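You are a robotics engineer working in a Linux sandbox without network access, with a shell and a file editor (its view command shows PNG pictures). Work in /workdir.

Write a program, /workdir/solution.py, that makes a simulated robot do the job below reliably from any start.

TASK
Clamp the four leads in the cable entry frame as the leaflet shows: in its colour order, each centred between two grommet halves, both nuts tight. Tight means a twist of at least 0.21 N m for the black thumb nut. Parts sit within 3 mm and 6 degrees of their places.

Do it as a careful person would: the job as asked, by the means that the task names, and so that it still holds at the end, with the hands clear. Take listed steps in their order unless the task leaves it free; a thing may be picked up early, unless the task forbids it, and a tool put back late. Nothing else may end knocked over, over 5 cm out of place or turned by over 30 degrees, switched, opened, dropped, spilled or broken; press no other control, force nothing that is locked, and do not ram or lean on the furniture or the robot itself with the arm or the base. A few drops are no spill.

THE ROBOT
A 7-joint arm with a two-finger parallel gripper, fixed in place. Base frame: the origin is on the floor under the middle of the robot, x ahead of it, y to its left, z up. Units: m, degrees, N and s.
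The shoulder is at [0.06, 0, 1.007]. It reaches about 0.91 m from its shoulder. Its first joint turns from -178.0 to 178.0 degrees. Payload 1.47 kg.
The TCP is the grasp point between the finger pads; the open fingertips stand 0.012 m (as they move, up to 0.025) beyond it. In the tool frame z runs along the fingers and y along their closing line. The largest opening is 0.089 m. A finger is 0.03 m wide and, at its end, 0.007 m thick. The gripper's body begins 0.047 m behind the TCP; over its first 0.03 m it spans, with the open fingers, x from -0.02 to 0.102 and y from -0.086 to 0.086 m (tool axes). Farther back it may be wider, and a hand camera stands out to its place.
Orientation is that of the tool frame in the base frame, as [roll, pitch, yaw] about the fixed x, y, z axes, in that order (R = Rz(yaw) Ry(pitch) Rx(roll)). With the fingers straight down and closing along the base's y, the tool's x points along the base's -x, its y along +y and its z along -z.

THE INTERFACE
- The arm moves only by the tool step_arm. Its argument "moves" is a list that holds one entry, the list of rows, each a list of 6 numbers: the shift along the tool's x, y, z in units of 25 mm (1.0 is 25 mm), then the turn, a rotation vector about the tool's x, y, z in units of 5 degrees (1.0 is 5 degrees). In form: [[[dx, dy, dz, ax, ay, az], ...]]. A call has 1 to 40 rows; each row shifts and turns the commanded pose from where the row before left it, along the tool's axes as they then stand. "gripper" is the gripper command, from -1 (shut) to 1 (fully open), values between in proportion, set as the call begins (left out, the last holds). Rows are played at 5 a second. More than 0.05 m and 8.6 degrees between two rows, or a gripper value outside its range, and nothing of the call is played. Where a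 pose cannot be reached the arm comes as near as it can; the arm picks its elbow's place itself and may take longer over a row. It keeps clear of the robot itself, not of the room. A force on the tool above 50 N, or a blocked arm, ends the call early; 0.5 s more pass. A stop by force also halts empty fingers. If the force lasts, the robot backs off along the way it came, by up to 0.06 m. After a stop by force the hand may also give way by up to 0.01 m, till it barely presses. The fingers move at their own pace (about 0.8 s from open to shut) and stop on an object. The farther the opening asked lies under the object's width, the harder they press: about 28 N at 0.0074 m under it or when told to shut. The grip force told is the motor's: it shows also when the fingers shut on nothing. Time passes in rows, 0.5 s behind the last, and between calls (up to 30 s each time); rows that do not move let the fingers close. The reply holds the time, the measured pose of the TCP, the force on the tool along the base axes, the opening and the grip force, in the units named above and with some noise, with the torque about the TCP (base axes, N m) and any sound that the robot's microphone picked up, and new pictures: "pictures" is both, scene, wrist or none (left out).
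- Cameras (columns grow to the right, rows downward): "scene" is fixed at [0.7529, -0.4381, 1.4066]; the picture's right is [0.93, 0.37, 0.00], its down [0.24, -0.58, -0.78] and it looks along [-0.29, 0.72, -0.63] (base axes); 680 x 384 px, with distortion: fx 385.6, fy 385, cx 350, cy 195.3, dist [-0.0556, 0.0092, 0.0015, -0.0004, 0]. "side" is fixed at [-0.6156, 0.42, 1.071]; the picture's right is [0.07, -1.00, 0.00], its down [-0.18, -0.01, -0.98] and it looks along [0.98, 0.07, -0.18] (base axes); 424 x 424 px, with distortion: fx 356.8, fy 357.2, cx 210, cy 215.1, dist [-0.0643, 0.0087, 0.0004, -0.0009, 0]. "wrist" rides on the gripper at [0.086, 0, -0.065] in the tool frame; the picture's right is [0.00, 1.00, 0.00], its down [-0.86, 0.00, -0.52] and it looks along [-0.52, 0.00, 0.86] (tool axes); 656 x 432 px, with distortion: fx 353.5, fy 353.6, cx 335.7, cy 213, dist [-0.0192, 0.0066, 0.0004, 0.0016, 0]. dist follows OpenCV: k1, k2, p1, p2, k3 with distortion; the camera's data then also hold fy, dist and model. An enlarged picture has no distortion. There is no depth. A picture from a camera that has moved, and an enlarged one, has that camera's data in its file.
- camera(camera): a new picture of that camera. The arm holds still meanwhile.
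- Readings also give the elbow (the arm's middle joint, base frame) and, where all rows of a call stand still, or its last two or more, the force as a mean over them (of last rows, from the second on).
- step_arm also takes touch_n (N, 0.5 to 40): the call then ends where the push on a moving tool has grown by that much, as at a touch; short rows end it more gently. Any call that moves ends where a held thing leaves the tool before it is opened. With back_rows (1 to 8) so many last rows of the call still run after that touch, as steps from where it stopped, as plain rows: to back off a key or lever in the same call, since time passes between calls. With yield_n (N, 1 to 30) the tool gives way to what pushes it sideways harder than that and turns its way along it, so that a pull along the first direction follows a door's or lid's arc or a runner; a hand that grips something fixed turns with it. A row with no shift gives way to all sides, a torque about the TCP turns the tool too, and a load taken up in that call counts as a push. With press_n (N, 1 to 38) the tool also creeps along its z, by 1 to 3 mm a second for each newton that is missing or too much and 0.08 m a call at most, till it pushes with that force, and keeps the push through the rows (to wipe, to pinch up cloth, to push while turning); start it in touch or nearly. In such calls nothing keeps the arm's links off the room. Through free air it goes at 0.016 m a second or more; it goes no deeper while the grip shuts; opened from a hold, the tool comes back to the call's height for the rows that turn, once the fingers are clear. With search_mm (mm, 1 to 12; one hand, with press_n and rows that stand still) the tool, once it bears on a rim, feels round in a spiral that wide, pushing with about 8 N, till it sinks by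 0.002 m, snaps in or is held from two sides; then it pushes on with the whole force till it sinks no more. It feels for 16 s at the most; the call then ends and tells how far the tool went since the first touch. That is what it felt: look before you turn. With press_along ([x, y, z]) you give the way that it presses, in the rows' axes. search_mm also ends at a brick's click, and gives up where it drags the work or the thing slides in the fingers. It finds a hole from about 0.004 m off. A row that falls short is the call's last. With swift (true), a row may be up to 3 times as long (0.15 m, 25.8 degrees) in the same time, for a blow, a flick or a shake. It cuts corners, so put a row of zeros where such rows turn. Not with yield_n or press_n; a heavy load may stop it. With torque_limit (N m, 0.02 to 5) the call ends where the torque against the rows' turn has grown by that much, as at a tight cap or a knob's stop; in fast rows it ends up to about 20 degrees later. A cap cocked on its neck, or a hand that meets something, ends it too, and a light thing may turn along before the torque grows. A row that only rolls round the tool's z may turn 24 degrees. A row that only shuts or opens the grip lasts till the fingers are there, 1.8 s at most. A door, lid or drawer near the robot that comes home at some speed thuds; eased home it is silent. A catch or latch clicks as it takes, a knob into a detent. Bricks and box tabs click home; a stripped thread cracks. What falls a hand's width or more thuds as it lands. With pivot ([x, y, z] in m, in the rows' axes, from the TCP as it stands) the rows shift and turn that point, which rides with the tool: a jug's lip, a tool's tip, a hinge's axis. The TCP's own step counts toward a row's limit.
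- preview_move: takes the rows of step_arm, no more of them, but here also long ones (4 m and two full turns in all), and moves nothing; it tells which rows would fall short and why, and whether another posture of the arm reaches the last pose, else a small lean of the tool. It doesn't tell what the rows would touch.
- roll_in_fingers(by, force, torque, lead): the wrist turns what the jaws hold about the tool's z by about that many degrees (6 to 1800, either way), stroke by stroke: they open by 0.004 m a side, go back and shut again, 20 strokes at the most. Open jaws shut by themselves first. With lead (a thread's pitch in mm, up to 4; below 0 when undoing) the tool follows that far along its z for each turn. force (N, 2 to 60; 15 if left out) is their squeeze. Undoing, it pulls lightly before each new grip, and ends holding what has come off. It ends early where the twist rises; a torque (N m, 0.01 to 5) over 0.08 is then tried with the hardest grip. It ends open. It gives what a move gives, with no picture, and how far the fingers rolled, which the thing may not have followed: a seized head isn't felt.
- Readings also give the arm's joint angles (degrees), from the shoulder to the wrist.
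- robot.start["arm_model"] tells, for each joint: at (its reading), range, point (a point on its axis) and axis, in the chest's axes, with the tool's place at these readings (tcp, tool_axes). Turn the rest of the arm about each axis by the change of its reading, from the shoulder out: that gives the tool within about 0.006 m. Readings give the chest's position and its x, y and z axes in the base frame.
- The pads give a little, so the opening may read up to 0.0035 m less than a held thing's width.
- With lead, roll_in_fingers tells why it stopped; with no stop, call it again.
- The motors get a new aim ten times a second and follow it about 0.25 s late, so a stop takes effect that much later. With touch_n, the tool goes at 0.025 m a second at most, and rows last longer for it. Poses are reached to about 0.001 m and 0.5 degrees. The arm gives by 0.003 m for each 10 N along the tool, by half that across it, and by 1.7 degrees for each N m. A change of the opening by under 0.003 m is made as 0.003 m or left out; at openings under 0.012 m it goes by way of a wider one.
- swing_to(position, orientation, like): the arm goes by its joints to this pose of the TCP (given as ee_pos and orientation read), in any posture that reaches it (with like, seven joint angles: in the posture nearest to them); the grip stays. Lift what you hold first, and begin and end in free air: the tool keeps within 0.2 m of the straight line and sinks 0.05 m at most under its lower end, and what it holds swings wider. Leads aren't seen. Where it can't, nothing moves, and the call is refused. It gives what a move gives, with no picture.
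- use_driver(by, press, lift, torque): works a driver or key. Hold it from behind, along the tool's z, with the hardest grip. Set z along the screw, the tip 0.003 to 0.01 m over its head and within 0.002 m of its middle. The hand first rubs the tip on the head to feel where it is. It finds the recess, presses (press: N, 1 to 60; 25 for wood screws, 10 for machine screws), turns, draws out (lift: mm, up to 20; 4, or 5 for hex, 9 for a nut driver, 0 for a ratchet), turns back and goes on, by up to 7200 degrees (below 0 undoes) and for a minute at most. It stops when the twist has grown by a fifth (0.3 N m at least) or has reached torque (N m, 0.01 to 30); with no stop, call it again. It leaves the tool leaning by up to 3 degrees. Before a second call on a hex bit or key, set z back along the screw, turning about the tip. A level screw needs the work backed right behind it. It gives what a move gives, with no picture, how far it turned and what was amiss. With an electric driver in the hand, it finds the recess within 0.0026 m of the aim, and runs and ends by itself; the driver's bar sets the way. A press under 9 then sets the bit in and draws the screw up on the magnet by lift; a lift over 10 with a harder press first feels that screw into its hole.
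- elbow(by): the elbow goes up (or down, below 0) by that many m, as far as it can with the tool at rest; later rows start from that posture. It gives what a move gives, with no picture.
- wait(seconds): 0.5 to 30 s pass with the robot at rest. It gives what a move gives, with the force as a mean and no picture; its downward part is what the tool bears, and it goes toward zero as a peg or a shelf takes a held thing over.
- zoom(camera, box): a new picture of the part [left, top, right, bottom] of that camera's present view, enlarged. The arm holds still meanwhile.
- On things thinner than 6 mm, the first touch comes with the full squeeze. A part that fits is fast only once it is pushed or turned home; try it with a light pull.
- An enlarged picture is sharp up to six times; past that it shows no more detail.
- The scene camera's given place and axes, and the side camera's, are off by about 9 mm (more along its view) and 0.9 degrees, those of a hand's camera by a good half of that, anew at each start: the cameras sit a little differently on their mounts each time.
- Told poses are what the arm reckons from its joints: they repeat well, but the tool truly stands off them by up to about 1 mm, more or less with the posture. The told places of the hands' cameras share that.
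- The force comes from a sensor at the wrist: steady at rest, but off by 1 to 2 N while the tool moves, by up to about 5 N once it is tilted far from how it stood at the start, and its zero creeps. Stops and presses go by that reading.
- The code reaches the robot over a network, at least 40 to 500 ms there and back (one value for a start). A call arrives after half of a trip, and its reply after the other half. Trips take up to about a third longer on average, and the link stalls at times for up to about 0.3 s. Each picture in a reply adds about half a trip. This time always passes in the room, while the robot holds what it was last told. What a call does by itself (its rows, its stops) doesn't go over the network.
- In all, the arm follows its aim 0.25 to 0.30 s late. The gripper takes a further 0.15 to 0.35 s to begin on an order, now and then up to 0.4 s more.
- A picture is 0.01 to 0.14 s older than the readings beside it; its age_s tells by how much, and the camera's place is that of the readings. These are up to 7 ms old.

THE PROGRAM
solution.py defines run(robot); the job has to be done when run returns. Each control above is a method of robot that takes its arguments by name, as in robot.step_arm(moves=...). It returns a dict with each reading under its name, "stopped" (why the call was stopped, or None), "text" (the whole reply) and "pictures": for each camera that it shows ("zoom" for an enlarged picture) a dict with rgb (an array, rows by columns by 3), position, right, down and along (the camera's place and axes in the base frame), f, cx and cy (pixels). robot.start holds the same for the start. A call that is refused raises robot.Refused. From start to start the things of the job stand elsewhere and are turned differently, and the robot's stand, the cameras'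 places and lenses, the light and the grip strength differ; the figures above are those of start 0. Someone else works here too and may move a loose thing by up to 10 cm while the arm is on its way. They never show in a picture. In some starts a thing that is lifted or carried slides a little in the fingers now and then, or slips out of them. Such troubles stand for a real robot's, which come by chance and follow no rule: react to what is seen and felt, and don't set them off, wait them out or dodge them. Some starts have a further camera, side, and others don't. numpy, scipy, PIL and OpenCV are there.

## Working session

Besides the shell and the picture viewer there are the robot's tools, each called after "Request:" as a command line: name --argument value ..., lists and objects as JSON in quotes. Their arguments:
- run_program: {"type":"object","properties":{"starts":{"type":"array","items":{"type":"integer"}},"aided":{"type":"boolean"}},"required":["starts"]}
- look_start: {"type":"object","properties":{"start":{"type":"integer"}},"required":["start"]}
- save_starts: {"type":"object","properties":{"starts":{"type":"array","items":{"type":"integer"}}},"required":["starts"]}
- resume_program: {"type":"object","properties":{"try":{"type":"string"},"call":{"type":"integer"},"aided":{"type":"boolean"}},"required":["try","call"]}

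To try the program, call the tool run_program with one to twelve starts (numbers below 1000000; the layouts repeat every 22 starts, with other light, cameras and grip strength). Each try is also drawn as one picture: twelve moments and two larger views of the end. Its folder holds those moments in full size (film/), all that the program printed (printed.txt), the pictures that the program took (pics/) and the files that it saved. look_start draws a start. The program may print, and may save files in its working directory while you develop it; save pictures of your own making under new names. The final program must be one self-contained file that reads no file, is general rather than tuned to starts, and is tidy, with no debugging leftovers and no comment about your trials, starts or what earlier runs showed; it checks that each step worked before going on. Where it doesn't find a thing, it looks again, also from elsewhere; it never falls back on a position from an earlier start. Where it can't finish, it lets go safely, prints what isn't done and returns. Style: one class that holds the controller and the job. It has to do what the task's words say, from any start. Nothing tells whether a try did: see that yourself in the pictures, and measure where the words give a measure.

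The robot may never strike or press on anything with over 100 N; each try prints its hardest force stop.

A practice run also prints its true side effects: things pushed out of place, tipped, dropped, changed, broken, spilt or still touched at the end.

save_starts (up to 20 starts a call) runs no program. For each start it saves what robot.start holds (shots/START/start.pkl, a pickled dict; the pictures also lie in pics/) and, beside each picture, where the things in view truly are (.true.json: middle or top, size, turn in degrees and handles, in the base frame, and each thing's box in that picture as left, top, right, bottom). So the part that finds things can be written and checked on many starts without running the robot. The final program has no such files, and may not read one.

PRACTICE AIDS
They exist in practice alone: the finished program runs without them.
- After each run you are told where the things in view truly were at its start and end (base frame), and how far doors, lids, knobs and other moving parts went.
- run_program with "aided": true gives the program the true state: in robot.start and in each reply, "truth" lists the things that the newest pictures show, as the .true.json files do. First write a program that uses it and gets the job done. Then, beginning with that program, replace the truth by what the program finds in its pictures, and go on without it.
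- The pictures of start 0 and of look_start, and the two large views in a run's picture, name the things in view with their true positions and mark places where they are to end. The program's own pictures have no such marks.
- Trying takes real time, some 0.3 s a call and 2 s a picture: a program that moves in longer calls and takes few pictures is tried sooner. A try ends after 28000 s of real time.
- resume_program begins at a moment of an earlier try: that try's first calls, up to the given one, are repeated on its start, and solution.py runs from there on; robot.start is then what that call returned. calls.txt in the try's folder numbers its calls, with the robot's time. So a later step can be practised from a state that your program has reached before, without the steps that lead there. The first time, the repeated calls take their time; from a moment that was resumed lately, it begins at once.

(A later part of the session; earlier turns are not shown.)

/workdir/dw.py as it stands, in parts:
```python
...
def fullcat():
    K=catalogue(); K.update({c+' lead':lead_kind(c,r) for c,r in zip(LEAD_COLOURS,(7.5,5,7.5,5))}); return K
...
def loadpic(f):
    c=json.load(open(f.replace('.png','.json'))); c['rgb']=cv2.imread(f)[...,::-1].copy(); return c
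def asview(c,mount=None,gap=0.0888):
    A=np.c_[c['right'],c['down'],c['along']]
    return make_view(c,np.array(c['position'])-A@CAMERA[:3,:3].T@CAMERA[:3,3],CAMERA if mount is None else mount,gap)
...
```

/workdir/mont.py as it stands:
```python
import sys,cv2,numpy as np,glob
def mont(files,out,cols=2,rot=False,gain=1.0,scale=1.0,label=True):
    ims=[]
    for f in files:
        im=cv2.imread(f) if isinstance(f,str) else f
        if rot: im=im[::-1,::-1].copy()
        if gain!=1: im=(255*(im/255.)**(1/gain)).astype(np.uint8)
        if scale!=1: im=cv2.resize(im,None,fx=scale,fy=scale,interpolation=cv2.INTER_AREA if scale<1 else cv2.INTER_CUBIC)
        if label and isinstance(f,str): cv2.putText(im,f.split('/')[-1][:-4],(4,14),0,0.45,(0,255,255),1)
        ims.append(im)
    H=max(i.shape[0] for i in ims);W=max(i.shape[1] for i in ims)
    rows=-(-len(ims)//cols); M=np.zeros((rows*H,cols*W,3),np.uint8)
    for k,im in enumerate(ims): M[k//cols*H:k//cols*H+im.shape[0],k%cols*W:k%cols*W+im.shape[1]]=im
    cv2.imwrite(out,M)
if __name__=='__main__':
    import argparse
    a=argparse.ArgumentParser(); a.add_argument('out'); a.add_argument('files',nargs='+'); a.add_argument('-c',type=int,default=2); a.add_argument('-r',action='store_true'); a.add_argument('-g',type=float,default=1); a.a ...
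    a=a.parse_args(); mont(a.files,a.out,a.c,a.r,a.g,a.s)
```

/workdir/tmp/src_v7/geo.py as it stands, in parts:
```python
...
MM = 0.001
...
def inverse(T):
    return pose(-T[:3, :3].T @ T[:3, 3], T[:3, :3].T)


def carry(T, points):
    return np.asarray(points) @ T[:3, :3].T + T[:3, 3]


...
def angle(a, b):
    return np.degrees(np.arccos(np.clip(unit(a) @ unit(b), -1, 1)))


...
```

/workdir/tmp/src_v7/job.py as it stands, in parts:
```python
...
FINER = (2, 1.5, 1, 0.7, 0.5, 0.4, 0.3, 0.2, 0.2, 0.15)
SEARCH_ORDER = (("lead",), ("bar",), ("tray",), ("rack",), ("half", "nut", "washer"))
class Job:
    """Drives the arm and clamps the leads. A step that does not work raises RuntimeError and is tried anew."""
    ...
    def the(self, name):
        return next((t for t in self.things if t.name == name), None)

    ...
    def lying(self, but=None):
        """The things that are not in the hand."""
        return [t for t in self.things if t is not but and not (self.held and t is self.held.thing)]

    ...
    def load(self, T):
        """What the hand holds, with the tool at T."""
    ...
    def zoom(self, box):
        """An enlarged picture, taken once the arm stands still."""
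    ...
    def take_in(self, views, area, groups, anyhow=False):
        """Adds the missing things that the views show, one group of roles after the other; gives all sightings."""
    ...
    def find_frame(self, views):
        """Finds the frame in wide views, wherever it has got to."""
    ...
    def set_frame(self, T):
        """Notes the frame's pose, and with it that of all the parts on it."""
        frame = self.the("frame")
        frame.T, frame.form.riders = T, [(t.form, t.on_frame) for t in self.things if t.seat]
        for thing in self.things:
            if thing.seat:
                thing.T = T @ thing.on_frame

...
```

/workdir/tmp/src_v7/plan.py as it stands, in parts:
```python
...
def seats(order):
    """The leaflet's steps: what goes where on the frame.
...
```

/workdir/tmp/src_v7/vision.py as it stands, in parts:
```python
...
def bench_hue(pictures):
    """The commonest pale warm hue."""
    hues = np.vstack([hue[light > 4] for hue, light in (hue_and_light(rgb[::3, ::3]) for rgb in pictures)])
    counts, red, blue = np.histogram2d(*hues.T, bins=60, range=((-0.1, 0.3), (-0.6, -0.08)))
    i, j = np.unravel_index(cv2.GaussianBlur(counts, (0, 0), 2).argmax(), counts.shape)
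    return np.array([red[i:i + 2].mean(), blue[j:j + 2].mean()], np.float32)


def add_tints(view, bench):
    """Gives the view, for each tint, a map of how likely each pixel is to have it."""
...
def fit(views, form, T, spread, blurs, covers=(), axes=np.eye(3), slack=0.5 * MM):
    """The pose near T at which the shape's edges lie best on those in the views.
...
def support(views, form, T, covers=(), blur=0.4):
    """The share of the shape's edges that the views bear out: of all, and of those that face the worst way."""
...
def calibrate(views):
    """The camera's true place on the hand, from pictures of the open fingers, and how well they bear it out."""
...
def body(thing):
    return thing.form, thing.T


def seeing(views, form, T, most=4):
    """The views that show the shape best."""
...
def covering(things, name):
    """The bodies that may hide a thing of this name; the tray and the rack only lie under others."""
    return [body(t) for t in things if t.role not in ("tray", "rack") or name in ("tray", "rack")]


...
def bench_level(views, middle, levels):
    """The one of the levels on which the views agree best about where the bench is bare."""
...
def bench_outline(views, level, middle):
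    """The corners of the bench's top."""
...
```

View /workdir/tmp/m.png

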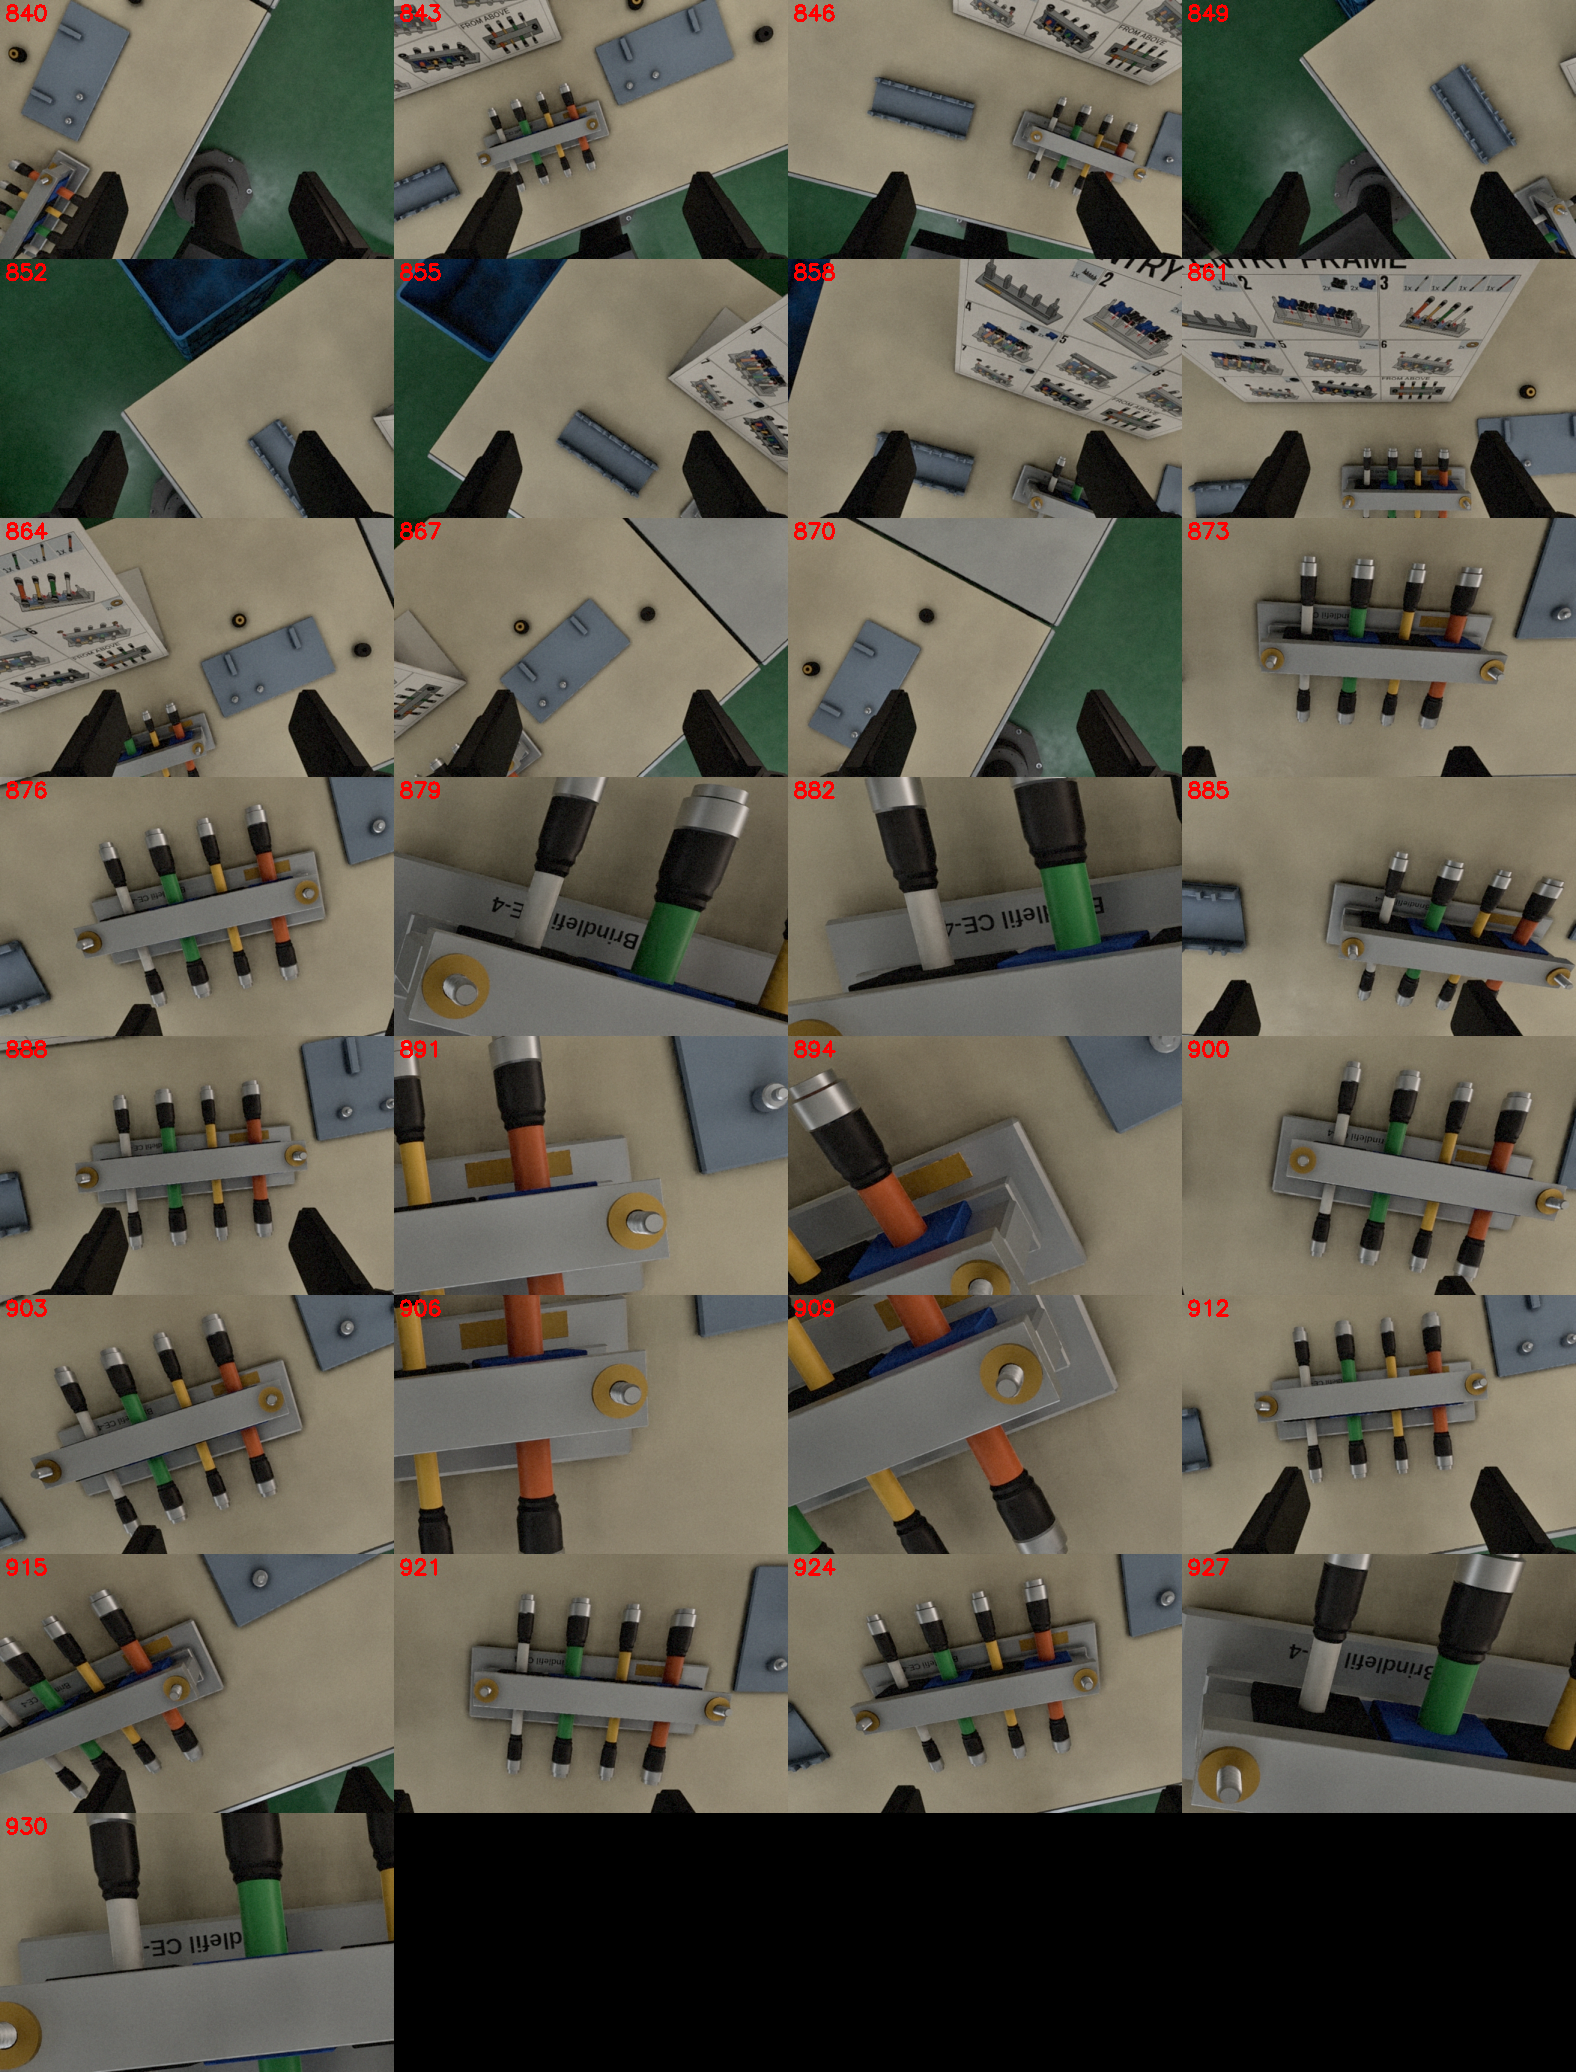

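```bash
cd /workdir && cat src/models.py src/plan.py; cat py; nproc
```

```text
# ---------------------------------------------------------------- the things (mm, in their own axes)

SLOTS = (-72, -24, 24, 72)
STUDS = (-101, 101)
RIBS, RIB_TOP = (-70, 70), 15.0
LEDGES = ([("tray", (x, y, RIB_TOP)) for y in (35, 22, 48) for x in RIBS]
          + [("rack", (x, y, 18)) for x in (0, -50, 50) for y in (-34, 34)])
RAIL_TOP, POST_TOP, STUD_TOP = 20.0, 56.0, 84.0
LEAFLET_LEAN = 60.5
SIDES = (-1, 1)


def frame_shape():
    """The label lies at negative x and y."""
    solids = [block((-125, -38, 0), (125, 38, 8.55), 2), block((-112, -17, 5), (112, 17, RAIL_TOP), 1)]
    solids += [block((x - 6, -10, 15), (x + 6, 10, POST_TOP), 2) for x in (-48, 0, 48)]
    for x in STUDS:
        solids += [block((x - 11, -10, 15), (x + 11, 10, POST_TOP), 2),
                   lathe([(4, POST_TOP - 1), (4, STUD_TOP - 2.3), (3, STUD_TOP)], (x, 0, 0))]
    return shape(solids, [drawn([(-97, -34, 8.8), (-47, -34, 8.8), (-47, -22, 8.8), (-97, -22, 8.8)], Z)])


@functools.cache
def label_shape():
    return shape([block((-97, -34, 8), (-47, -22, 8.8))])


@functools.cache
def apron_shape():
    """The room that the leads take up on either side of the frame."""
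    return shape([block((-85, -90, 0), (85, 90, 30))], grain=6 * MM)


def half_shape(groove):
    """The groove runs along y, on top; four ears embrace the frame's posts."""
    ears = [block((a * 16.6, b * 10.6, -9), (a * 21.5, b * 17, 9), 0.6) for a in SIDES for b in SIDES]
    arc = np.linspace(0, np.pi, 13)
    lines = [drawn([(a * groove, -17, 9), (a * groove, 17, 9)], Z, False) for a in SIDES]
    lines += [drawn(np.c_[groove * np.cos(arc), np.full(13, b * 17), 9 - groove * np.sin(arc)], b * Y, False)
              for b in SIDES]
    return shape([block((-17.6, -17, -9), (17.6, 17, 9), 0.4)] + ears, lines,
                 cut=lambda p: np.hypot(p[:, 0], p[:, 2] - 9) < groove)


def lead_shape(r):
    """The lead runs along y: a cable of this radius with a ribbed boot and a plug at either end."""
    solids = [lathe([(r, -45), (r, 45)], axes=spin(X, 90), sides=24)]
    for end in SIDES:
        for profile in ([(0.1, 44), (1.1, 46), (0.2, 48.2)], [(0.3, 48), (1.9, 50), (1.1, 52.2)],
                        [(1.2, 52), (2.45, 55), (2.45, 70.3)], [(2.5, 70.1), (3, 70.5), (3, 81.1), (2.3, 81.5)],
                        [(1, 81), (1, 86)]):
            solids.append(lathe(np.add(profile, (r, 0)), axes=spin(X, 90 * end), sides=24))
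    return shape(solids)


def tray_shape():
    solids = [block((-125, -62.5, 0), (125, 62.5, 5.5), 0.8)]
    solids += [block((x - 4, 13, 3), (x + 4, 56, RIB_TOP), 1) for x in RIBS]
    for x in (-90, -35):
        solids += [lathe([(r, low), (r, high - 1), (r - 1, high)], (x, -32.5, 0), sides=18)
                   for r, low, high in ((6, 3, 15), (3, 14, 24))]
    return shape(solids)


def rack_shape():
    solids = [block((-100, -38, 0), (100, 38, 6), 0.8)]
    for y in (-34, 34):
        solids.append(block((-100, y - 4, 3), (100, y + 4, 18), 0.8))
        solids += [block((x + s * 7, y - 4.2, 15), (x + s * 12.5, y + 4.2, 28), 0.8)
                   for x in (-75, -25, 25, 75) for s in SIDES]
    return shape(solids)


def leaflet_shape():
    """The origin is the middle of the lower edge; the sheet leans back towards y."""
    lean = spin(X, LEAFLET_LEAN)
    rules = [[(x, 9, 0), (x, 270, 0)] for x in (-200, -67, 67, 200)]
    rules += [[(-200, y, 0), (200, y, 0)] for y in (9, 96, 184, 270)]
    board = solid(np.array(list(itertools.product((-210, 210), (0, 300), (-3, 0)))) @ lean.T)
    return shape([board], [drawn(np.array(rule) @ lean.T, lean[:, 2], False) for rule in rules], grain=6 * MM)


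def bar_shape():
    holes = [drawn(circle(4.6, (x, 0, 5.9 * s)), s * Z) for x in STUDS for s in SIDES]
    return shape([block((-111.85, -14.9, -5.85), (111.85, 14.9, 5.85))], holes)


def washer_shape():
    return shape([lathe([(10.5, -1.25), (10.5, 1.25)])], [drawn(circle(4.3, (0, 0, 1.25 * s)), s * Z) for s in SIDES])


def nut_shape():
    """The origin is the middle of the knurled head; the hub is below it."""
    return shape([lathe([(14.3, -5), (14.3, 5)]), lathe([(8, -9), (8, -4)])],
                 [drawn(circle(4.3, (0, 0, 5)), Z), drawn(circle(4.3, (0, 0, -9)), -Z)])


# ---------------------------------------------------------------- holds and seats

LEANS = (0, 8, -8, 16, -16, 24, -24, 32, -32, 40, -40, 48, -48, 56, -56)


def grips(thing):
    """Where the jaws can close on a thing, in its own axes and mm.

    Each grip is the closing axis, the middle of the grip, the depths to which the fingertips may bite (the best
    first), and whether the thing can be fitted from it."""
    if thing.role == "half":
        bites = (14, 11, 7.5) if thing.T[2, 2] > -0.5 else (11, 9, 7.5)
        return [(s * axis, (0, 0, 0), bites, axis is Y) for axis in (Y, X, Z) for s in SIDES]
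    if thing.role == "lead":
        bites = thing.form.high[0] / MM + np.array([11, 6, 4])
        return [(s * X, (0, y, 0), bites, abs(y) > 50 and s * y < 0) for y in (60, -60, 0) for s in SIDES]
    if thing.role == "bar":
        return [(s * axis, (x, 0, 0), (11, 9, 6), axis is Y and 25 < -s * x < 45)
                for x in (28, -28, 40, -40, 0, 14, -14, 55, -55, 70, -70) for axis in (Y, Z) for s in SIDES]
    around = [spin(Z, a) for a in range(0, 360, 15)]
    return [(R @ Y, R @ X * aside, (9, 6, 4, 2.5) if thing.role == "washer" else (14, 11, 9, 7), True)
            for R in around for aside in (0, 7, -7)]


def holds(thing, corners=(1,)):
    """The poses of the tool against the thing in which it may be picked up.

    A leaning finger takes the thing near its lower corner (1), in its middle (0) or near its upper corner (-1)."""
    R = thing.T[:3, :3]
    for closing, middle, bites, fits in grips(thing):
        if abs(R[2] @ closing) > 0.4:
            continue
        up = max((s * a for a in (X, Y, Z) for s in SIDES if abs(a @ closing) < 1e-6), key=lambda a: R[2] @ a)
        between = [s.corners for s in thing.form.solids
                   if abs((s.middle - np.multiply(middle, MM)) @ np.cross(closing, up)) < s.radius + 16 * MM]
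        width = np.ptp(np.vstack(between) @ closing)
        off_middle = 0.2 * abs(middle[0]) if thing.role in ("bar", "lead") else 5 * np.linalg.norm(middle)
        fingers = jaws(width).solids[0].corners
        for lean, corner in itertools.product(LEANS, corners):
            along = spin(closing, lean) @ -up
            axes = np.column_stack([np.cross(closing, along), closing, along])
            anchor = np.array([-corner * np.clip(lean / 2, -9, 9) * MM, 0, fingertip(width)])
            G = pose(np.multiply(middle, MM) - axes @ anchor, axes)
            slack = (thing.form.corners @ up).max() - (carry(G, fingers) @ up).min()
            for rank, bite in enumerate(np.add(bites, (1 - corner) * 9 * abs(np.sin(np.radians(lean))))):
                cost = abs(lean) + angle(R @ along, -Z) + 10 * rank + off_middle + 30 * abs(R[2] @ closing)
                if bite > 3 or angle(R @ along, -Z) < 2:
                    yield Record(pose=pose((slack - bite * MM) * up) @ G, width=width, fits=fits, cost=cost,
                                 pinch=bite < 3)


def fingerings(thing):
    """The gaps and poses of the tool at which a fingertip rests on top of the thing, the most upright first."""
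    top = carry(thing.T, thing.form.corners)[:, 2].max()
    spots = thing.T[:3, 3] + np.vstack([(0, 0, 0), circle(6 * MM, (0, 0, 0), 6)])
    ends = [(0, 0), (0, 12), (0, -12)] + [(s * lean, -s * 12) for lean in (16, 32, 48) for s in SIDES]
    for (lean, x), spot, y, yaw in itertools.product(ends, spots, (0, 16, -16, 40, -40), range(0, 360, 15)):
        gap, axes = 2 * abs(y) * MM, fingers_down(yaw) @ spin(Y, lean)
        T = pose(spot - axes @ (x * MM, (y + 4.5 * np.sign(y)) * MM, fingertip(gap)), axes)
        yield gap, lifted(T, top - lowest([(jaws(gap), T)]))


def seats(order):
    """The leaflet's steps: what goes where on the frame.

    A part has to go in straight from `entry` above its seat. It is aimed `press` deeper than where it is let go,
    which is `lift` above its seat, and stops at a push of `touch` N. It can slide at its seat by `play`, and counts
    as sitting there when it is seen within the `leeway` (mm and degrees)."""
    def seat(name, x, z, entry, touch, press=0.0, lift=0.0, turn=LEVEL, play=(0, 0, 0), leeway=(2.5, 4.5)):
        return Record(name=name, pose=pose((x * MM, 0, z * MM)) @ turn, entry=entry * MM, touch=touch,
                      press=press * MM, lift=lift * MM, play=np.multiply(play, MM),
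                      leeway=np.multiply(leeway, (MM, 1)), doubts=0)

    lanes, stud = list(zip(SLOTS, order)), STUD_TOP - POST_TOP
    return ([seat(half, x, RAIL_TOP + 9, POST_TOP - RAIL_TOP, 9, press=1.5) for x, (_, half) in lanes]
            + [seat(lead, x, RAIL_TOP + 17, 9, 3, lift=0.8, play=(0, 25, 0)) for x, (lead, _) in lanes]
            + [seat(half, x, POST_TOP - 9, 18, 9, press=1.5, turn=OVER) for x, (_, half) in lanes]
            + [seat("bar", 0, POST_TOP + 6, stud, 4, lift=0.8, leeway=(3.5, 12))]
            + [seat("washer", x, POST_TOP + 13.25, stud - 12, 3, lift=8, leeway=(2.5, 8)) for x in STUDS]
            + [seat("nut", x, POST_TOP + 23.4, stud - 14, 5, press=2, lift=7.4, play=(0, 0, 7.4), leeway=(2.5, 8))
               for x in STUDS])


def rests_on(upper, lower):
    """Whether a part at one seat is in the way of the other seat."""
    x, _, z = upper.pose[:3, 3] - lower.pose[:3, 3]
    return z > MM and (abs(x) < MM or "bar" in (upper.name, lower.name))


def alike(role, T):
    """The poses that look the same as T for a thing of this role."""
    return [T @ turned(Z, a) for a in range(0, 360, 15 if role in ("washer", "nut") else 180)]


def lined_up(role, T, target):
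    """The pose that looks the same as the target and is the least turn away from T."""
    if role in ("washer", "nut", "lead"):
        axis = Y if role == "lead" else Z
        own, wanted = T[:3, :3] @ axis, target[:3, :3] @ axis
        if role != "nut" and own @ wanted < 0:
            wanted = -wanted
        return pose(target[:3, 3], spin(np.cross(own, wanted), angle(own, wanted)) @ T[:3, :3])
    return min(alike(role, target), key=lambda U: apart(T, U)[1])


def levelled(R):
    """The axes turned the least way till one of them is upright."""
    up = max((s * axis for axis in R.T for s in SIDES), key=lambda axis: axis[2])
    return spin(np.cross(up, Z), angle(up, Z)) @ R


def turnings(thing, seat):
    """The axes with which a thing may be put down to get nearer to the way up that its seat asks, the best first.

    The last choice is to leave it the way up that it is."""
    R = levelled(thing.T[:3, :3])
    top = R[:, 2] * np.sign(seat.pose[2, 2])
    if thing.role in ("lead", "washer") or top[2] > 0.5 or thing.role == "bar" and top[2] < -0.5:
        return [[R]]
    if top[2] < -0.5:
        return [[spin(R[:, 1], 90 * s) @ R for s in SIDES], [R]]
    tops = [top, -top] if thing.role == "bar" else [top]
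    return [[spin(np.cross(top, Z), degrees) @ R for top in tops] for degrees in (90, 70, 50, 38, 0)]


def seated(thing, seat, frame):
    """The pose against the frame that a thing has at this seat, slid as near to where it is seen as it can be."""
    seen = inverse(frame) @ thing.T
    return lined_up(thing.role, seen, pose(np.clip((seen - seat.pose)[:3, 3], -seat.play, seat.play)) @ seat.pose)


def sits(thing, seat, frame, slack=1):
    return np.all(apart(frame @ seated(thing, seat, frame), thing.T) < slack * seat.leeway)


def under(thing, bodies, margin):
    """Whether one of the bodies lies over the thing, or within a margin of that."""
    return any(clearance(thing.form, lifted(thing.T, by * MM), bodies) < margin for by in range(8, 60, 8))


def off_centre(lead):
    return abs(lead.on_frame[1, 3])


def arm_clearance(chain, joints, bodies):
    """The least distance from the forearm and the wrist to the bodies."""
    points = forward(chain, joints)[1]
    line = np.linspace(points[3], points[5], 8)
    return min((distance(carry(inverse(T), line), form.solids).min() for form, T in bodies), default=1) - 60 * MM


def much_the_same(T, U):
    """Whether the hand would take the same way to either pose."""
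    return np.hypot(*(T - U)[:2, 3]) < 3 * MM and np.all(np.less(apart(T, U), (10 * MM, 4)))


def way_in(T):
    """The direction, as near to straight up as the jaws allow, in which the open hand leaves the pose."""
    return unit(Z - T[2, 1] * T[:3, 1])


def backed(T, by):
    return pose(by * way_in(T)) @ T
#!/bin/bash
cd /workdir; PYTHONPATH=/workdir:$PYTHONPATH exec python "$@"
2
```

```bash
cd /workdir && cat src/geo.py | sed -n 1,300p
```

```text
import contextlib
import functools
import itertools
from types import SimpleNamespace as Record

import cv2
import numpy as np
from scipy.spatial import ConvexHull
from scipy.spatial.transform import Rotation

MM = 0.001
X, Y, Z = np.eye(3)
GRAIN = 4.0             # the least contrast that counts as an edge


# ---------------------------------------------------------------- poses

def unit(v):
    return v / np.maximum(np.linalg.norm(v, axis=-1, keepdims=True), 1e-12)


def spin(axis, degrees):
    return Rotation.from_rotvec(np.radians(degrees) * unit(np.asarray(axis, float))).as_matrix()


def pose(at=(0, 0, 0), axes=np.eye(3)):
    T = np.eye(4)
    T[:3, :3], T[:3, 3] = axes, at
    return T


def turned(axis, degrees):
    return pose(axes=spin(axis, degrees))


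def lifted(T, by):
    return pose(by * Z) @ T


def inverse(T):
    return pose(-T[:3, :3].T @ T[:3, 3], T[:3, :3].T)


def carry(T, points):
    return np.asarray(points) @ T[:3, :3].T + T[:3, 3]


def nudged(T, d):
    """T shifted by d[:3] and turned by d[3:] (radians) about its origin, along the outer axes."""
    return pose(T[:3, 3] + d[:3], Rotation.from_rotvec(d[3:]).as_matrix() @ T[:3, :3])


def offset(A, B):
    """The nudge that takes pose A to pose B."""
    return np.r_[B[:3, 3] - A[:3, 3], Rotation.from_matrix(B[:3, :3] @ A[:3, :3].T).as_rotvec()]


def apart(A, B):
    """Distance (m) and angle (degrees) between two poses."""
    d = offset(A, B)
    return np.linalg.norm(d[:3]), np.degrees(np.linalg.norm(d[3:]))


def angle(a, b):
    return np.degrees(np.arccos(np.clip(unit(a) @ unit(b), -1, 1)))


def heading(v):
    return np.degrees(np.arctan2(v[1], v[0]))


# ---------------------------------------------------------------- shapes

def solid(corners, smooth=0.0):
    """A convex body from its corners (mm). Edges flatter than `smooth` degrees show only in outline.

    An edge is a row of its two ends, the normals of its two faces and whether it is smooth."""
    corners = np.asarray(corners, float) * MM
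    hull = ConvexHull(corners)
    planes = hull.equations
    edges = []
    for i, others in enumerate(hull.neighbors):
        for k, j in enumerate(others):
            bend = planes[i, :3] @ planes[j, :3]
            if j > i and bend < 0.99999:
                a, b = corners[np.delete(hull.simplices[i], k)]
                edges.append(np.r_[a, b, planes[i, :3], planes[j, :3], bend > np.cos(np.radians(smooth))])
    _, first = np.unique(np.round(planes, 6), axis=0, return_index=True)
    middle = (corners.min(0) + corners.max(0)) / 2
    return Record(corners=corners, planes=planes[first], edges=np.array(edges), middle=middle,
                  radius=np.linalg.norm(corners - middle, axis=1).max())


def block(low, high, bevel=0.0):
    """A box between two corners (mm), with bevelled edges."""
    middle, half = np.add(low, high) / 2, np.abs(np.subtract(high, low)) / 2
    signs = np.array(list(itertools.product((-1, 1), repeat=3)))
    return solid([middle + s * (half - bevel * (1 - keep)) for s in signs for keep in np.eye(3)])


def plate(low, high, radius):
    """A box between two corners (mm), with the edges along y rounded."""
    middle, half = np.add(low, high) / 2, np.abs(np.subtract(high, low)) / 2
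    signs = np.array(list(itertools.product((-1, 1), repeat=3)))
    return solid([middle + s * (half - radius * np.array([1 - np.cos(a), 0, 1 - np.sin(a)]))
                  for s in signs for a in np.linspace(0, np.pi / 2, 5)], smooth=25)


def lathe(profile, at=(0, 0, 0), axes=np.eye(3), sides=36):
    """A convex body of revolution about z from (radius, z) pairs (mm)."""
    rings = np.vstack([circle(r, (0, 0, z), sides) for r, z in profile])
    return solid(rings @ np.transpose(axes) + at, smooth=360 / sides + 8)


def circle(radius, at, sides=36):
    a = np.linspace(0, 2 * np.pi, sides, endpoint=False)
    return np.c_[radius * np.cos(a), radius * np.sin(a), np.zeros(sides)] + at


def drawn(points, face, closed=True):
    """The edges of a line (mm) that lies on a face with the given normal."""
    a = np.asarray(points, float) * MM
    edges = np.c_[a, np.roll(a, -1, axis=0), np.tile(face, (len(a), 2)), np.zeros(len(a))]
    return edges if closed else edges[:-1]


def distance(points, solids):
    """How far the points lie outside the nearest of the solids; below zero inside."""
    out = np.full(len(points), np.inf)
    for s in solids:
        out = np.minimum(out, (points @ s.planes[:, :3].T + s.planes[:, 3]).max(1))
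    return out


def pieces(edges, length):
    """The edges cut into short pieces: each piece's edge and two ends."""
    counts = np.ceil(np.linalg.norm(edges[:, 3:6] - edges[:, 0:3], axis=1) / length + 1e-6).astype(int)
    index = np.repeat(np.arange(len(edges)), counts)
    step = (edges[index, 3:6] - edges[index, 0:3]) / counts[index, None]
    first = edges[index, 0:3] + step * (np.arange(len(index)) - (np.cumsum(counts) - counts)[index])[:, None]
    return index, first, first + step


def shape(solids, lines=(), cut=None, grain=2.5 * MM):
    """A body made of solids and drawn lines, without the edges that are buried or that `cut` takes away."""
    edges = list(lines)
    for s in solids:
        index, a, b = pieces(s.edges, 0.6 * MM)
        keep = distance((a + b) / 2, [o for o in solids if o is not s]) > 0.02 * MM
        if cut:
            keep &= ~cut((a + b) / 2 / MM)
        joined = keep[1:] & keep[:-1] & (index[1:] == index[:-1])
        begins, ends = keep & ~np.r_[False, joined], keep & ~np.r_[joined, False]
        edges.append(np.c_[a[begins], b[ends], s.edges[index[begins], 6:]])
    corners = np.vstack([s.corners for s in solids])
    points = np.vstack([corners] + [pieces(s.edges, grain)[1] for s in solids])
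    _, first = np.unique(np.round(points / grain * 1.5), axis=0, return_index=True)
    return Record(solids=solids, edges=np.vstack(edges), corners=corners, points=points[first], riders=[],
                  low=corners.min(0), high=corners.max(0), radius=np.linalg.norm(corners, axis=1).max())


def squeezed(form, axis, ratio):
    """The shape, shortened a little along one of its own axes."""
    k = 1 + (ratio - 1) * np.abs(axis)
    solids = [solid(s.corners * k / MM) for s in form.solids]
    return Record(**{**vars(form), "solids": solids, "edges": form.edges * np.r_[k, k, np.ones(7)]})


def riders(form, T):
    """The bodies that sit on a shape and move with it."""
    return [(other, T @ U) for other, U in form.riders]


def assembled(form):
    """One shape of a shape and all that sits on it."""
    solids, edges = list(form.solids), [form.edges]
    for other, T in form.riders:
        R, e = T[:3, :3].T, other.edges
        solids += [Record(planes=s.planes @ inverse(T), middle=carry(T, s.middle), radius=s.radius)
                   for s in other.solids]
        edges.append(np.c_[carry(T, e[:, 0:3]), carry(T, e[:, 3:6]), e[:, 6:9] @ R, e[:, 9:12] @ R, e[:, 12]])
    return Record(solids=solids, edges=np.vstack(edges), riders=[])


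def depths(eye, sights, bodies, margin=0.0):
    """How far from the eye each line of sight first meets one of the bodies, given as (shape, pose)."""
    out = np.full(len(sights), np.inf)
    for form, T in bodies:
        e, ways = carry(inverse(T), eye), sights @ T[:3, :3]
        for s in form.solids:
            to_middle = s.middle - e
            near = np.flatnonzero(to_middle @ to_middle - (ways @ to_middle) ** 2 < (s.radius + MM) ** 2)
            if len(near):
                rate = ways[near] @ s.planes[:, :3].T + 1e-12
                t = (margin - s.planes[:, :3] @ e - s.planes[:, 3]) / rate
                enter, leave = np.where(rate < 0, t, 0).max(1), np.where(rate > 0, t, np.inf).min(1)
                out[near] = np.minimum(out[near], np.where(enter < leave, enter, np.inf))
    return out


def hidden(points, eye, bodies, margin):
    return depths(eye, unit(points - eye), bodies, margin) < np.linalg.norm(points - eye, axis=1)


def lowest(bodies):
    return min(carry(T, form.corners)[:, 2].min() for form, T in bodies)


def clearance(form, T, bodies, enough=20 * MM):
    """The least distance, up to `enough`, between a shape and the bodies; below zero where they overlap."""
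    least = enough
    for other, U in bodies:
        if np.linalg.norm(T[:3, 3] - U[:3, 3]) < form.radius + other.radius + enough:
            for a, b, between in ((form, other, inverse(U) @ T), (other, form, inverse(T) @ U)):
                p = carry(between, a.points)
                p = p[np.all((p > b.low - enough) & (p < b.high + enough), axis=1)]
                if len(p):
                    least = min(least, distance(p, b.solids).min())
    return least


# ---------------------------------------------------------------- pictures

def project(view, points):
    p = carry(inverse(view.pose), points)
    return view.f * p[..., :2] / np.maximum(p[..., 2:], 1e-3) + view.centre


def rays(view, pixels):
    p = (np.asarray(pixels, float) - view.centre) / view.f
    return np.concatenate([p, np.ones_like(p[..., :1])], -1) @ view.pose[:3, :3].T


def inside(view, pixels, border=0):
    size = np.array(view.image.shape[1::-1])
    return np.all((pixels >= border) & (pixels <= size - 1 - border), axis=-1)


def sample(image, pixels):
    p = np.asarray(pixels, np.float32)
    flat = p.reshape(len(p), -1, 2)
    values = cv2.remap(image, flat, None, cv2.INTER_LINEAR, borderMode=cv2.BORDER_REPLICATE)
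    return values.reshape(p.shape[:-1] + image.shape[2:])


def edge_points(view, form, T, covers=(), spacing=5.0):
    """Points on the edges of a shape that the view should show, with the edges' normals in the picture."""
    eye = carry(inverse(T), view.pose[:3, 3])
    e = form.edges
    sight = eye - (e[:, 0:3] + e[:, 3:6]) / 2
    first, second = np.sum(sight * e[:, 6:9], 1) > 0, np.sum(sight * e[:, 9:12], 1) > 0
    index = np.flatnonzero((first != second) | first & (e[:, 12] == 0))
    a, b = project(view, carry(T, e[index, 0:3])), project(view, carry(T, e[index, 3:6]))
    length = np.minimum(np.linalg.norm(b - a, axis=1), 3000)
    ends = np.cumsum(length)
    stations = np.arange(spacing / 2, length.sum() - 1e-6, spacing)
    k = np.searchsorted(ends, stations)
    part = 1 - (ends[k] - stations) / length[k]
    index = index[k]
    world = carry(T, e[index, 0:3] + part[:, None] * (e[index, 3:6] - e[index, 0:3]))
    pixel = project(view, world)
    keep = inside(view, pixel, 4)
    keep[keep] = ~hidden(world[keep], view.pose[:3, 3], [(form, T)], -0.1 * MM)
    keep[keep] = ~hidden(world[keep], view.pose[:3, 3], [*covers, *view.covers, *riders(form, T)], 0.4 * MM)
    normal = unit(b - a)[k] @ [[0, 1], [-1, 0]]
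    return Record(world=world[keep], pixel=pixel[keep], normal=normal[keep])


def edge_peaks(view, marks, reach):
    """Sub-pixel places and weights of the contrast peaks that lie across each edge point."""
    across = marks.pixel[:, None] + np.arange(-reach - 2, reach + 3)[None, :, None] * marks.normal[:, None]
    along = marks.normal[:, None] @ [[0, 1], [-1, 0]]
    strips = sum(sample(view.image, across + t * along) for t in (-2, -1, 0, 1, 2)) / 5
    contrast = np.linalg.norm(strips[:, 2:] - strips[:, :-2], axis=2)
    left, mid, right = contrast[:, :-2], contrast[:, 1:-1], contrast[:, 2:]
    peak = (mid > left) & (mid >= right) & (mid > GRAIN)
    peak &= mid > 0.35 * cv2.dilate(contrast, np.ones((1, 7), np.uint8))[:, 1:-1]
    shift = 0.5 * (left - right) / np.minimum(left - 2 * mid + right, -1e-6)
    return np.arange(-reach, reach + 1) + np.clip(shift, -0.5, 0.5), peak * mid / (mid + 3 * GRAIN)


def match(view, marks, blur):
    """A soft choice among the peaks near each edge point: how far it lies off, and how sure it is."""
    if not len(marks.pixel):
        return np.zeros(0), np.zeros(0)
    place, weight = edge_peaks(view, marks, int(2.5 * blur) + 1)
    weight = weight * np.exp(-0.5 * (place / blur) ** 2)
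    total = weight.sum(1)
    return (weight * place).sum(1) / np.maximum(total, 1e-9), total / (total + 0.25)


def pixel_rates(view, marks, origin):
    """How far edge points move along their normals for a nudge of their body about the origin."""
    p = carry(inverse(view.pose), marks.world)
    g = np.c_[marks.normal, -np.sum(marks.normal * p[:, :2], 1) / p[:, 2]] * view.f / p[:, 2:]
    g = g @ view.pose[:3, :3].T
    return np.c_[g, np.cross(marks.world - origin, g)]
```

```bash
cd /workdir && cat > tmp/o179.py <<'E'
from dw import *
D='runs/050_start179/'
cs=[int(l.split()[0]) for l in open(D+'calls.txt') if l.strip().endswith('zoom')]
fs=dict(zip(cs,sorted(glob.glob(D+'pics/*zoom.png'),key=lambda f:int(f.split('/')[-1].split('_')[0]))))
def state():
    j=Job.__new__(Job); j.kinds=fullcat(); j.things=[]; j.held=None; j.tried=[]; j.steps=[]
    if os.path.exists('tmp/o179.pk'):
        j.mount,j.hue=pickle.load(open('tmp/o179.pk','rb'))
    else:
        j.mount,q=calibrate([asview(loadpic(fs[cs[i]])) for i in (1,2,4,5,7,8)]); print(q)
        j.hue=bench_hue([asview(loadpic(fs[cs[i]])).rgb for i in (0,3,6)])
        pickle.dump((j.mount,j.hue),open('tmp/o179.pk','wb'))
    at=lambda c:add_tints(asview(loadpic(fs[c]),j.mount),j.hue)
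    views=[at(c) for c in cs[9:19]]
    mid=np.array([.56,0,.74])
    j.bench=bench_level(views,mid,np.arange(.68,.82,.005))-4*MM
    j.outline=bench_outline(views,j.bench,mid)
    j.take_in(views,j.outline,(("leaflet",),("frame",)))
    fr=j.the('frame'); fr.T=fit([at(c) for c in cs[19:21]],*body(fr),(5,5,5,.05,.05,3),(3,2,*FINER)); j.bench=fr.T[2,3]
    j.steps=seats([('orange lead','blue half'),('yellow lead','black half'),('green lead','blue half'),('white lead','black half')])
    for s in j.steps[:15]:
        k=j.kinds[s.name]; t=Record(kind=k,name=k.name,role=k.role,form=k.form,T=fr.T@s.pose,seat=s,grade=1.5,on_frame=s.pose); j.things.append(t)
    j.set_frame(fr.T)
    j.find_frame([at(793),at(796)])
    return j,at
def desc(j,t): return '%s g%.2f base %s frame %s tilt %.0f'%(t.name,t.grade,t.T[:3,3].round(3),(carry(inverse(j.the('frame').T),t.T[:3,3])/MM).round(),angle(t.T[:3,2],Z))
if __name__=='__main__':
    j,at=state(); print('bench',j.bench,j.the('frame').T[:3,3])
    views=[at(c) for c in cs if 840<=c<=870]
    j.find_frame(views)
    for anyhow in (False,True):
        n=len(j.things)
        for t in j.take_in(views,j.outline,SEARCH_ORDER,anyhow): print(anyhow,desc(j,t),[ '%.2f'%x for x in (support(seeing(views,t.form,t.T),t.form,t.T,covering(j.lying(but=t),t.name))[0],)], 'TAKEN' if any(t is u for u in j.things) else '')
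E
time ./py tmp/o179.py
```

```text
0.6473056134508619
bench 0.7394877100571822 [ 0.4782 -0.0642  0.7396]
False tray g1.55 base [ 0.541 -0.351  0.74 ] frame [-281.  -86.    0.] tilt 0 ['0.60'] TAKEN
False tray g1.01 base [ 0.541 -0.402  0.74 ] frame [-331.  -90.    0.] tilt 0 ['0.20'] 
False tray g1.04 base [ 0.541 -0.293  0.74 ] frame [-224.  -81.    0.] tilt 0 ['0.20'] 
False rack g1.50 base [0.472 0.262 0.738] frame [324.  34.  -2.] tilt 0 ['0.61'] TAKEN
False rack g1.03 base [0.471 0.308 0.738] frame [370.  39.  -2.] tilt 0 ['0.32'] 
False rack g1.04 base [0.472 0.215 0.738] frame [277.  30.  -2.] tilt 0 ['0.23'] 
False nut g1.61 base [ 0.5   -0.541  0.746] frame [-474.  -60.    7.] tilt 3 ['0.69'] TAKEN
False nut g0.69 base [ 0.471 -0.165  0.818] frame [-101.   -0.   78.] tilt 16 ['0.40'] 
False nut g0.70 base [ 0.472 -0.165  0.824] frame [-101.   -2.   84.] tilt 27 ['0.37'] 
False nut g0.64 base [ 0.471 -0.167  0.835] frame [-103.   -1.   95.] tilt 23 ['0.31'] 
True nut g1.28 base [ 0.505 -0.064  0.75 ] frame [  2. -26.  10.] tilt 77 ['0.43'] 
True nut g1.37 base [ 0.516 -0.014  0.771] frame [ 53. -32.  31.] tilt 93 ['0.54'] TAKEN
True nut g1.36 base [ 0.515 -0.016  0.779] frame [ 51. -32.  39.] tilt 77 ['0.55'] 
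real	0m42.734s
user	0m43.246s
sys	0m0.388s
```

```bash
cd /workdir && ls -d runs/*/ | while read d; do [ -f $d/meta.pk ] && [ -f $d/log.txt ] && echo "$d $(grep -c DROP $d/log.txt) $(grep -c 'slipped' $d/log.txt) $(grep -c '!found' $d/log.txt)"; done | awk '$2+$3>0' | tr '\n' ';'; echo; grep -h '!found' runs/04[0-9]*/log.txt runs/03[4-9]*/log.txt | grep -v "found \[\]" | cut -c1-140 | grep -E "nut" | head -40
```

```text
runs/025_start4/ 0 1 2;runs/026_start4/ 0 1 2;runs/030_start4/ 1 0 0;runs/033_start6/ 0 2 2;runs/035_start3/ 7 7 9;runs/037_start2/ 3 3 12;runs/039_start40/ 0 1 22;runs/043_start104/ 0 1 19;runs/043_start109/ 0 2 2;runs/043_start91/ 0 2 6;runs/043_start95/ 0 2 5;runs/044_start114/ 0 1 35;runs/044_start116/ 0 1 1;runs/044_start129/ 0 1 4;runs/044_start130/ 0 1 2;runs/045_start137/ 0 1 1;runs/045_start144/ 0 1 2;runs/045_start148/ 0 1 2;runs/047_start157/ 0 1 1;
c669 t960 !found ['nut r66 a15 z14.6 t2 g1.58'] missing []
c851 t1340 !found ['nut r48 a-24 z59.1 t25 g1.35'] missing []
c869 t1369 !found ['nut r61 a-32 z13.3 t179 g1.40'] missing []
c985 t1650 !found ['nut r38 a-54 z5.9 t179 g1.36'] missing []
c1018 t1690 !found ['tray r59 a-36 z-0.2 t0 g1.60', 'rack r49 a33 z-0.7 t0 g1.55', 'nut r38 a-54 z5.6 t23 g1.31'] missing []
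c1013 t1662 !found ['nut r38 a-29 z7.6 t4 g1.61'] missing []
c1096 t1799 !found ['nut r63 a-18 z8.8 t1 g1.50'] missing []
c1136 t1869 !found ['nut r64 a-13 z7.8 t2 g1.59'] missing []
c1172 t1917 !found ['tray r60 a-36 z-0.5 t0 g1.49', 'rack r49 a32 z-1.3 t0 g1.48', 'nut r64 a-13 z6.7 t7 g1.56'] missing []
c735 t1235 !found ['nut r64 a26 z11.7 t179 g1.23'] missing []
c803 t1265 !found ['nut r63 a13 z14.7 t1 g1.59'] missing []
c765 t1150 !found ['nut r69 a-51 z7.9 t1 g1.52'] missing []
c229 t337 !found ['orange lead r50 a17 z20.6 t7 g1.50'] missing ['nut']
c865 t1256 !found ['tray r62 a-40 z-0.5 t0 g1.57', 'rack r46 a27 z-1.0 t0 g1.52'] missing ['nut']
c898 t1297 !found ['tray r62 a-40 z-0.6 t0 g1.59', 'rack r46 a27 z-1.3 t0 g1.50'] missing ['nut']
c925 t1332 !found ['tray r62 a-40 z-0.5 t0 g1.57', 'rack r46 a27 z-1.1 t0 g1.50'] missing ['nut']
c934 t1348 !found ['nut r69 a-51 z12.6 t32 g1.27'] missing []
c961 t1388 !found ['nut r69 a-51 z12.4 t32 g1.28'] missing []
c988 t1428 !found ['nut r69 a-51 z11.9 t32 g1.25'] missing []
c1021 t1464 !found ['tray r62 a-40 z-0.6 t0 g1.58', 'rack r46 a27 z-1.4 t0 g1.48'] missing ['nut']
c1054 t1510 !found ['tray r62 a-40 z-0.5 t0 g1.56', 'rack r46 a27 z-0.8 t0 g1.49'] missing ['nut']
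c1087 t1550 !found ['tray r62 a-40 z-0.7 t0 g1.60', 'rack r46 a27 z-1.3 t0 g1.51'] missing ['nut']
c1087 t1550 !found ['nut r66 a-10 z38.6 t111 g1.18'] missing []
```

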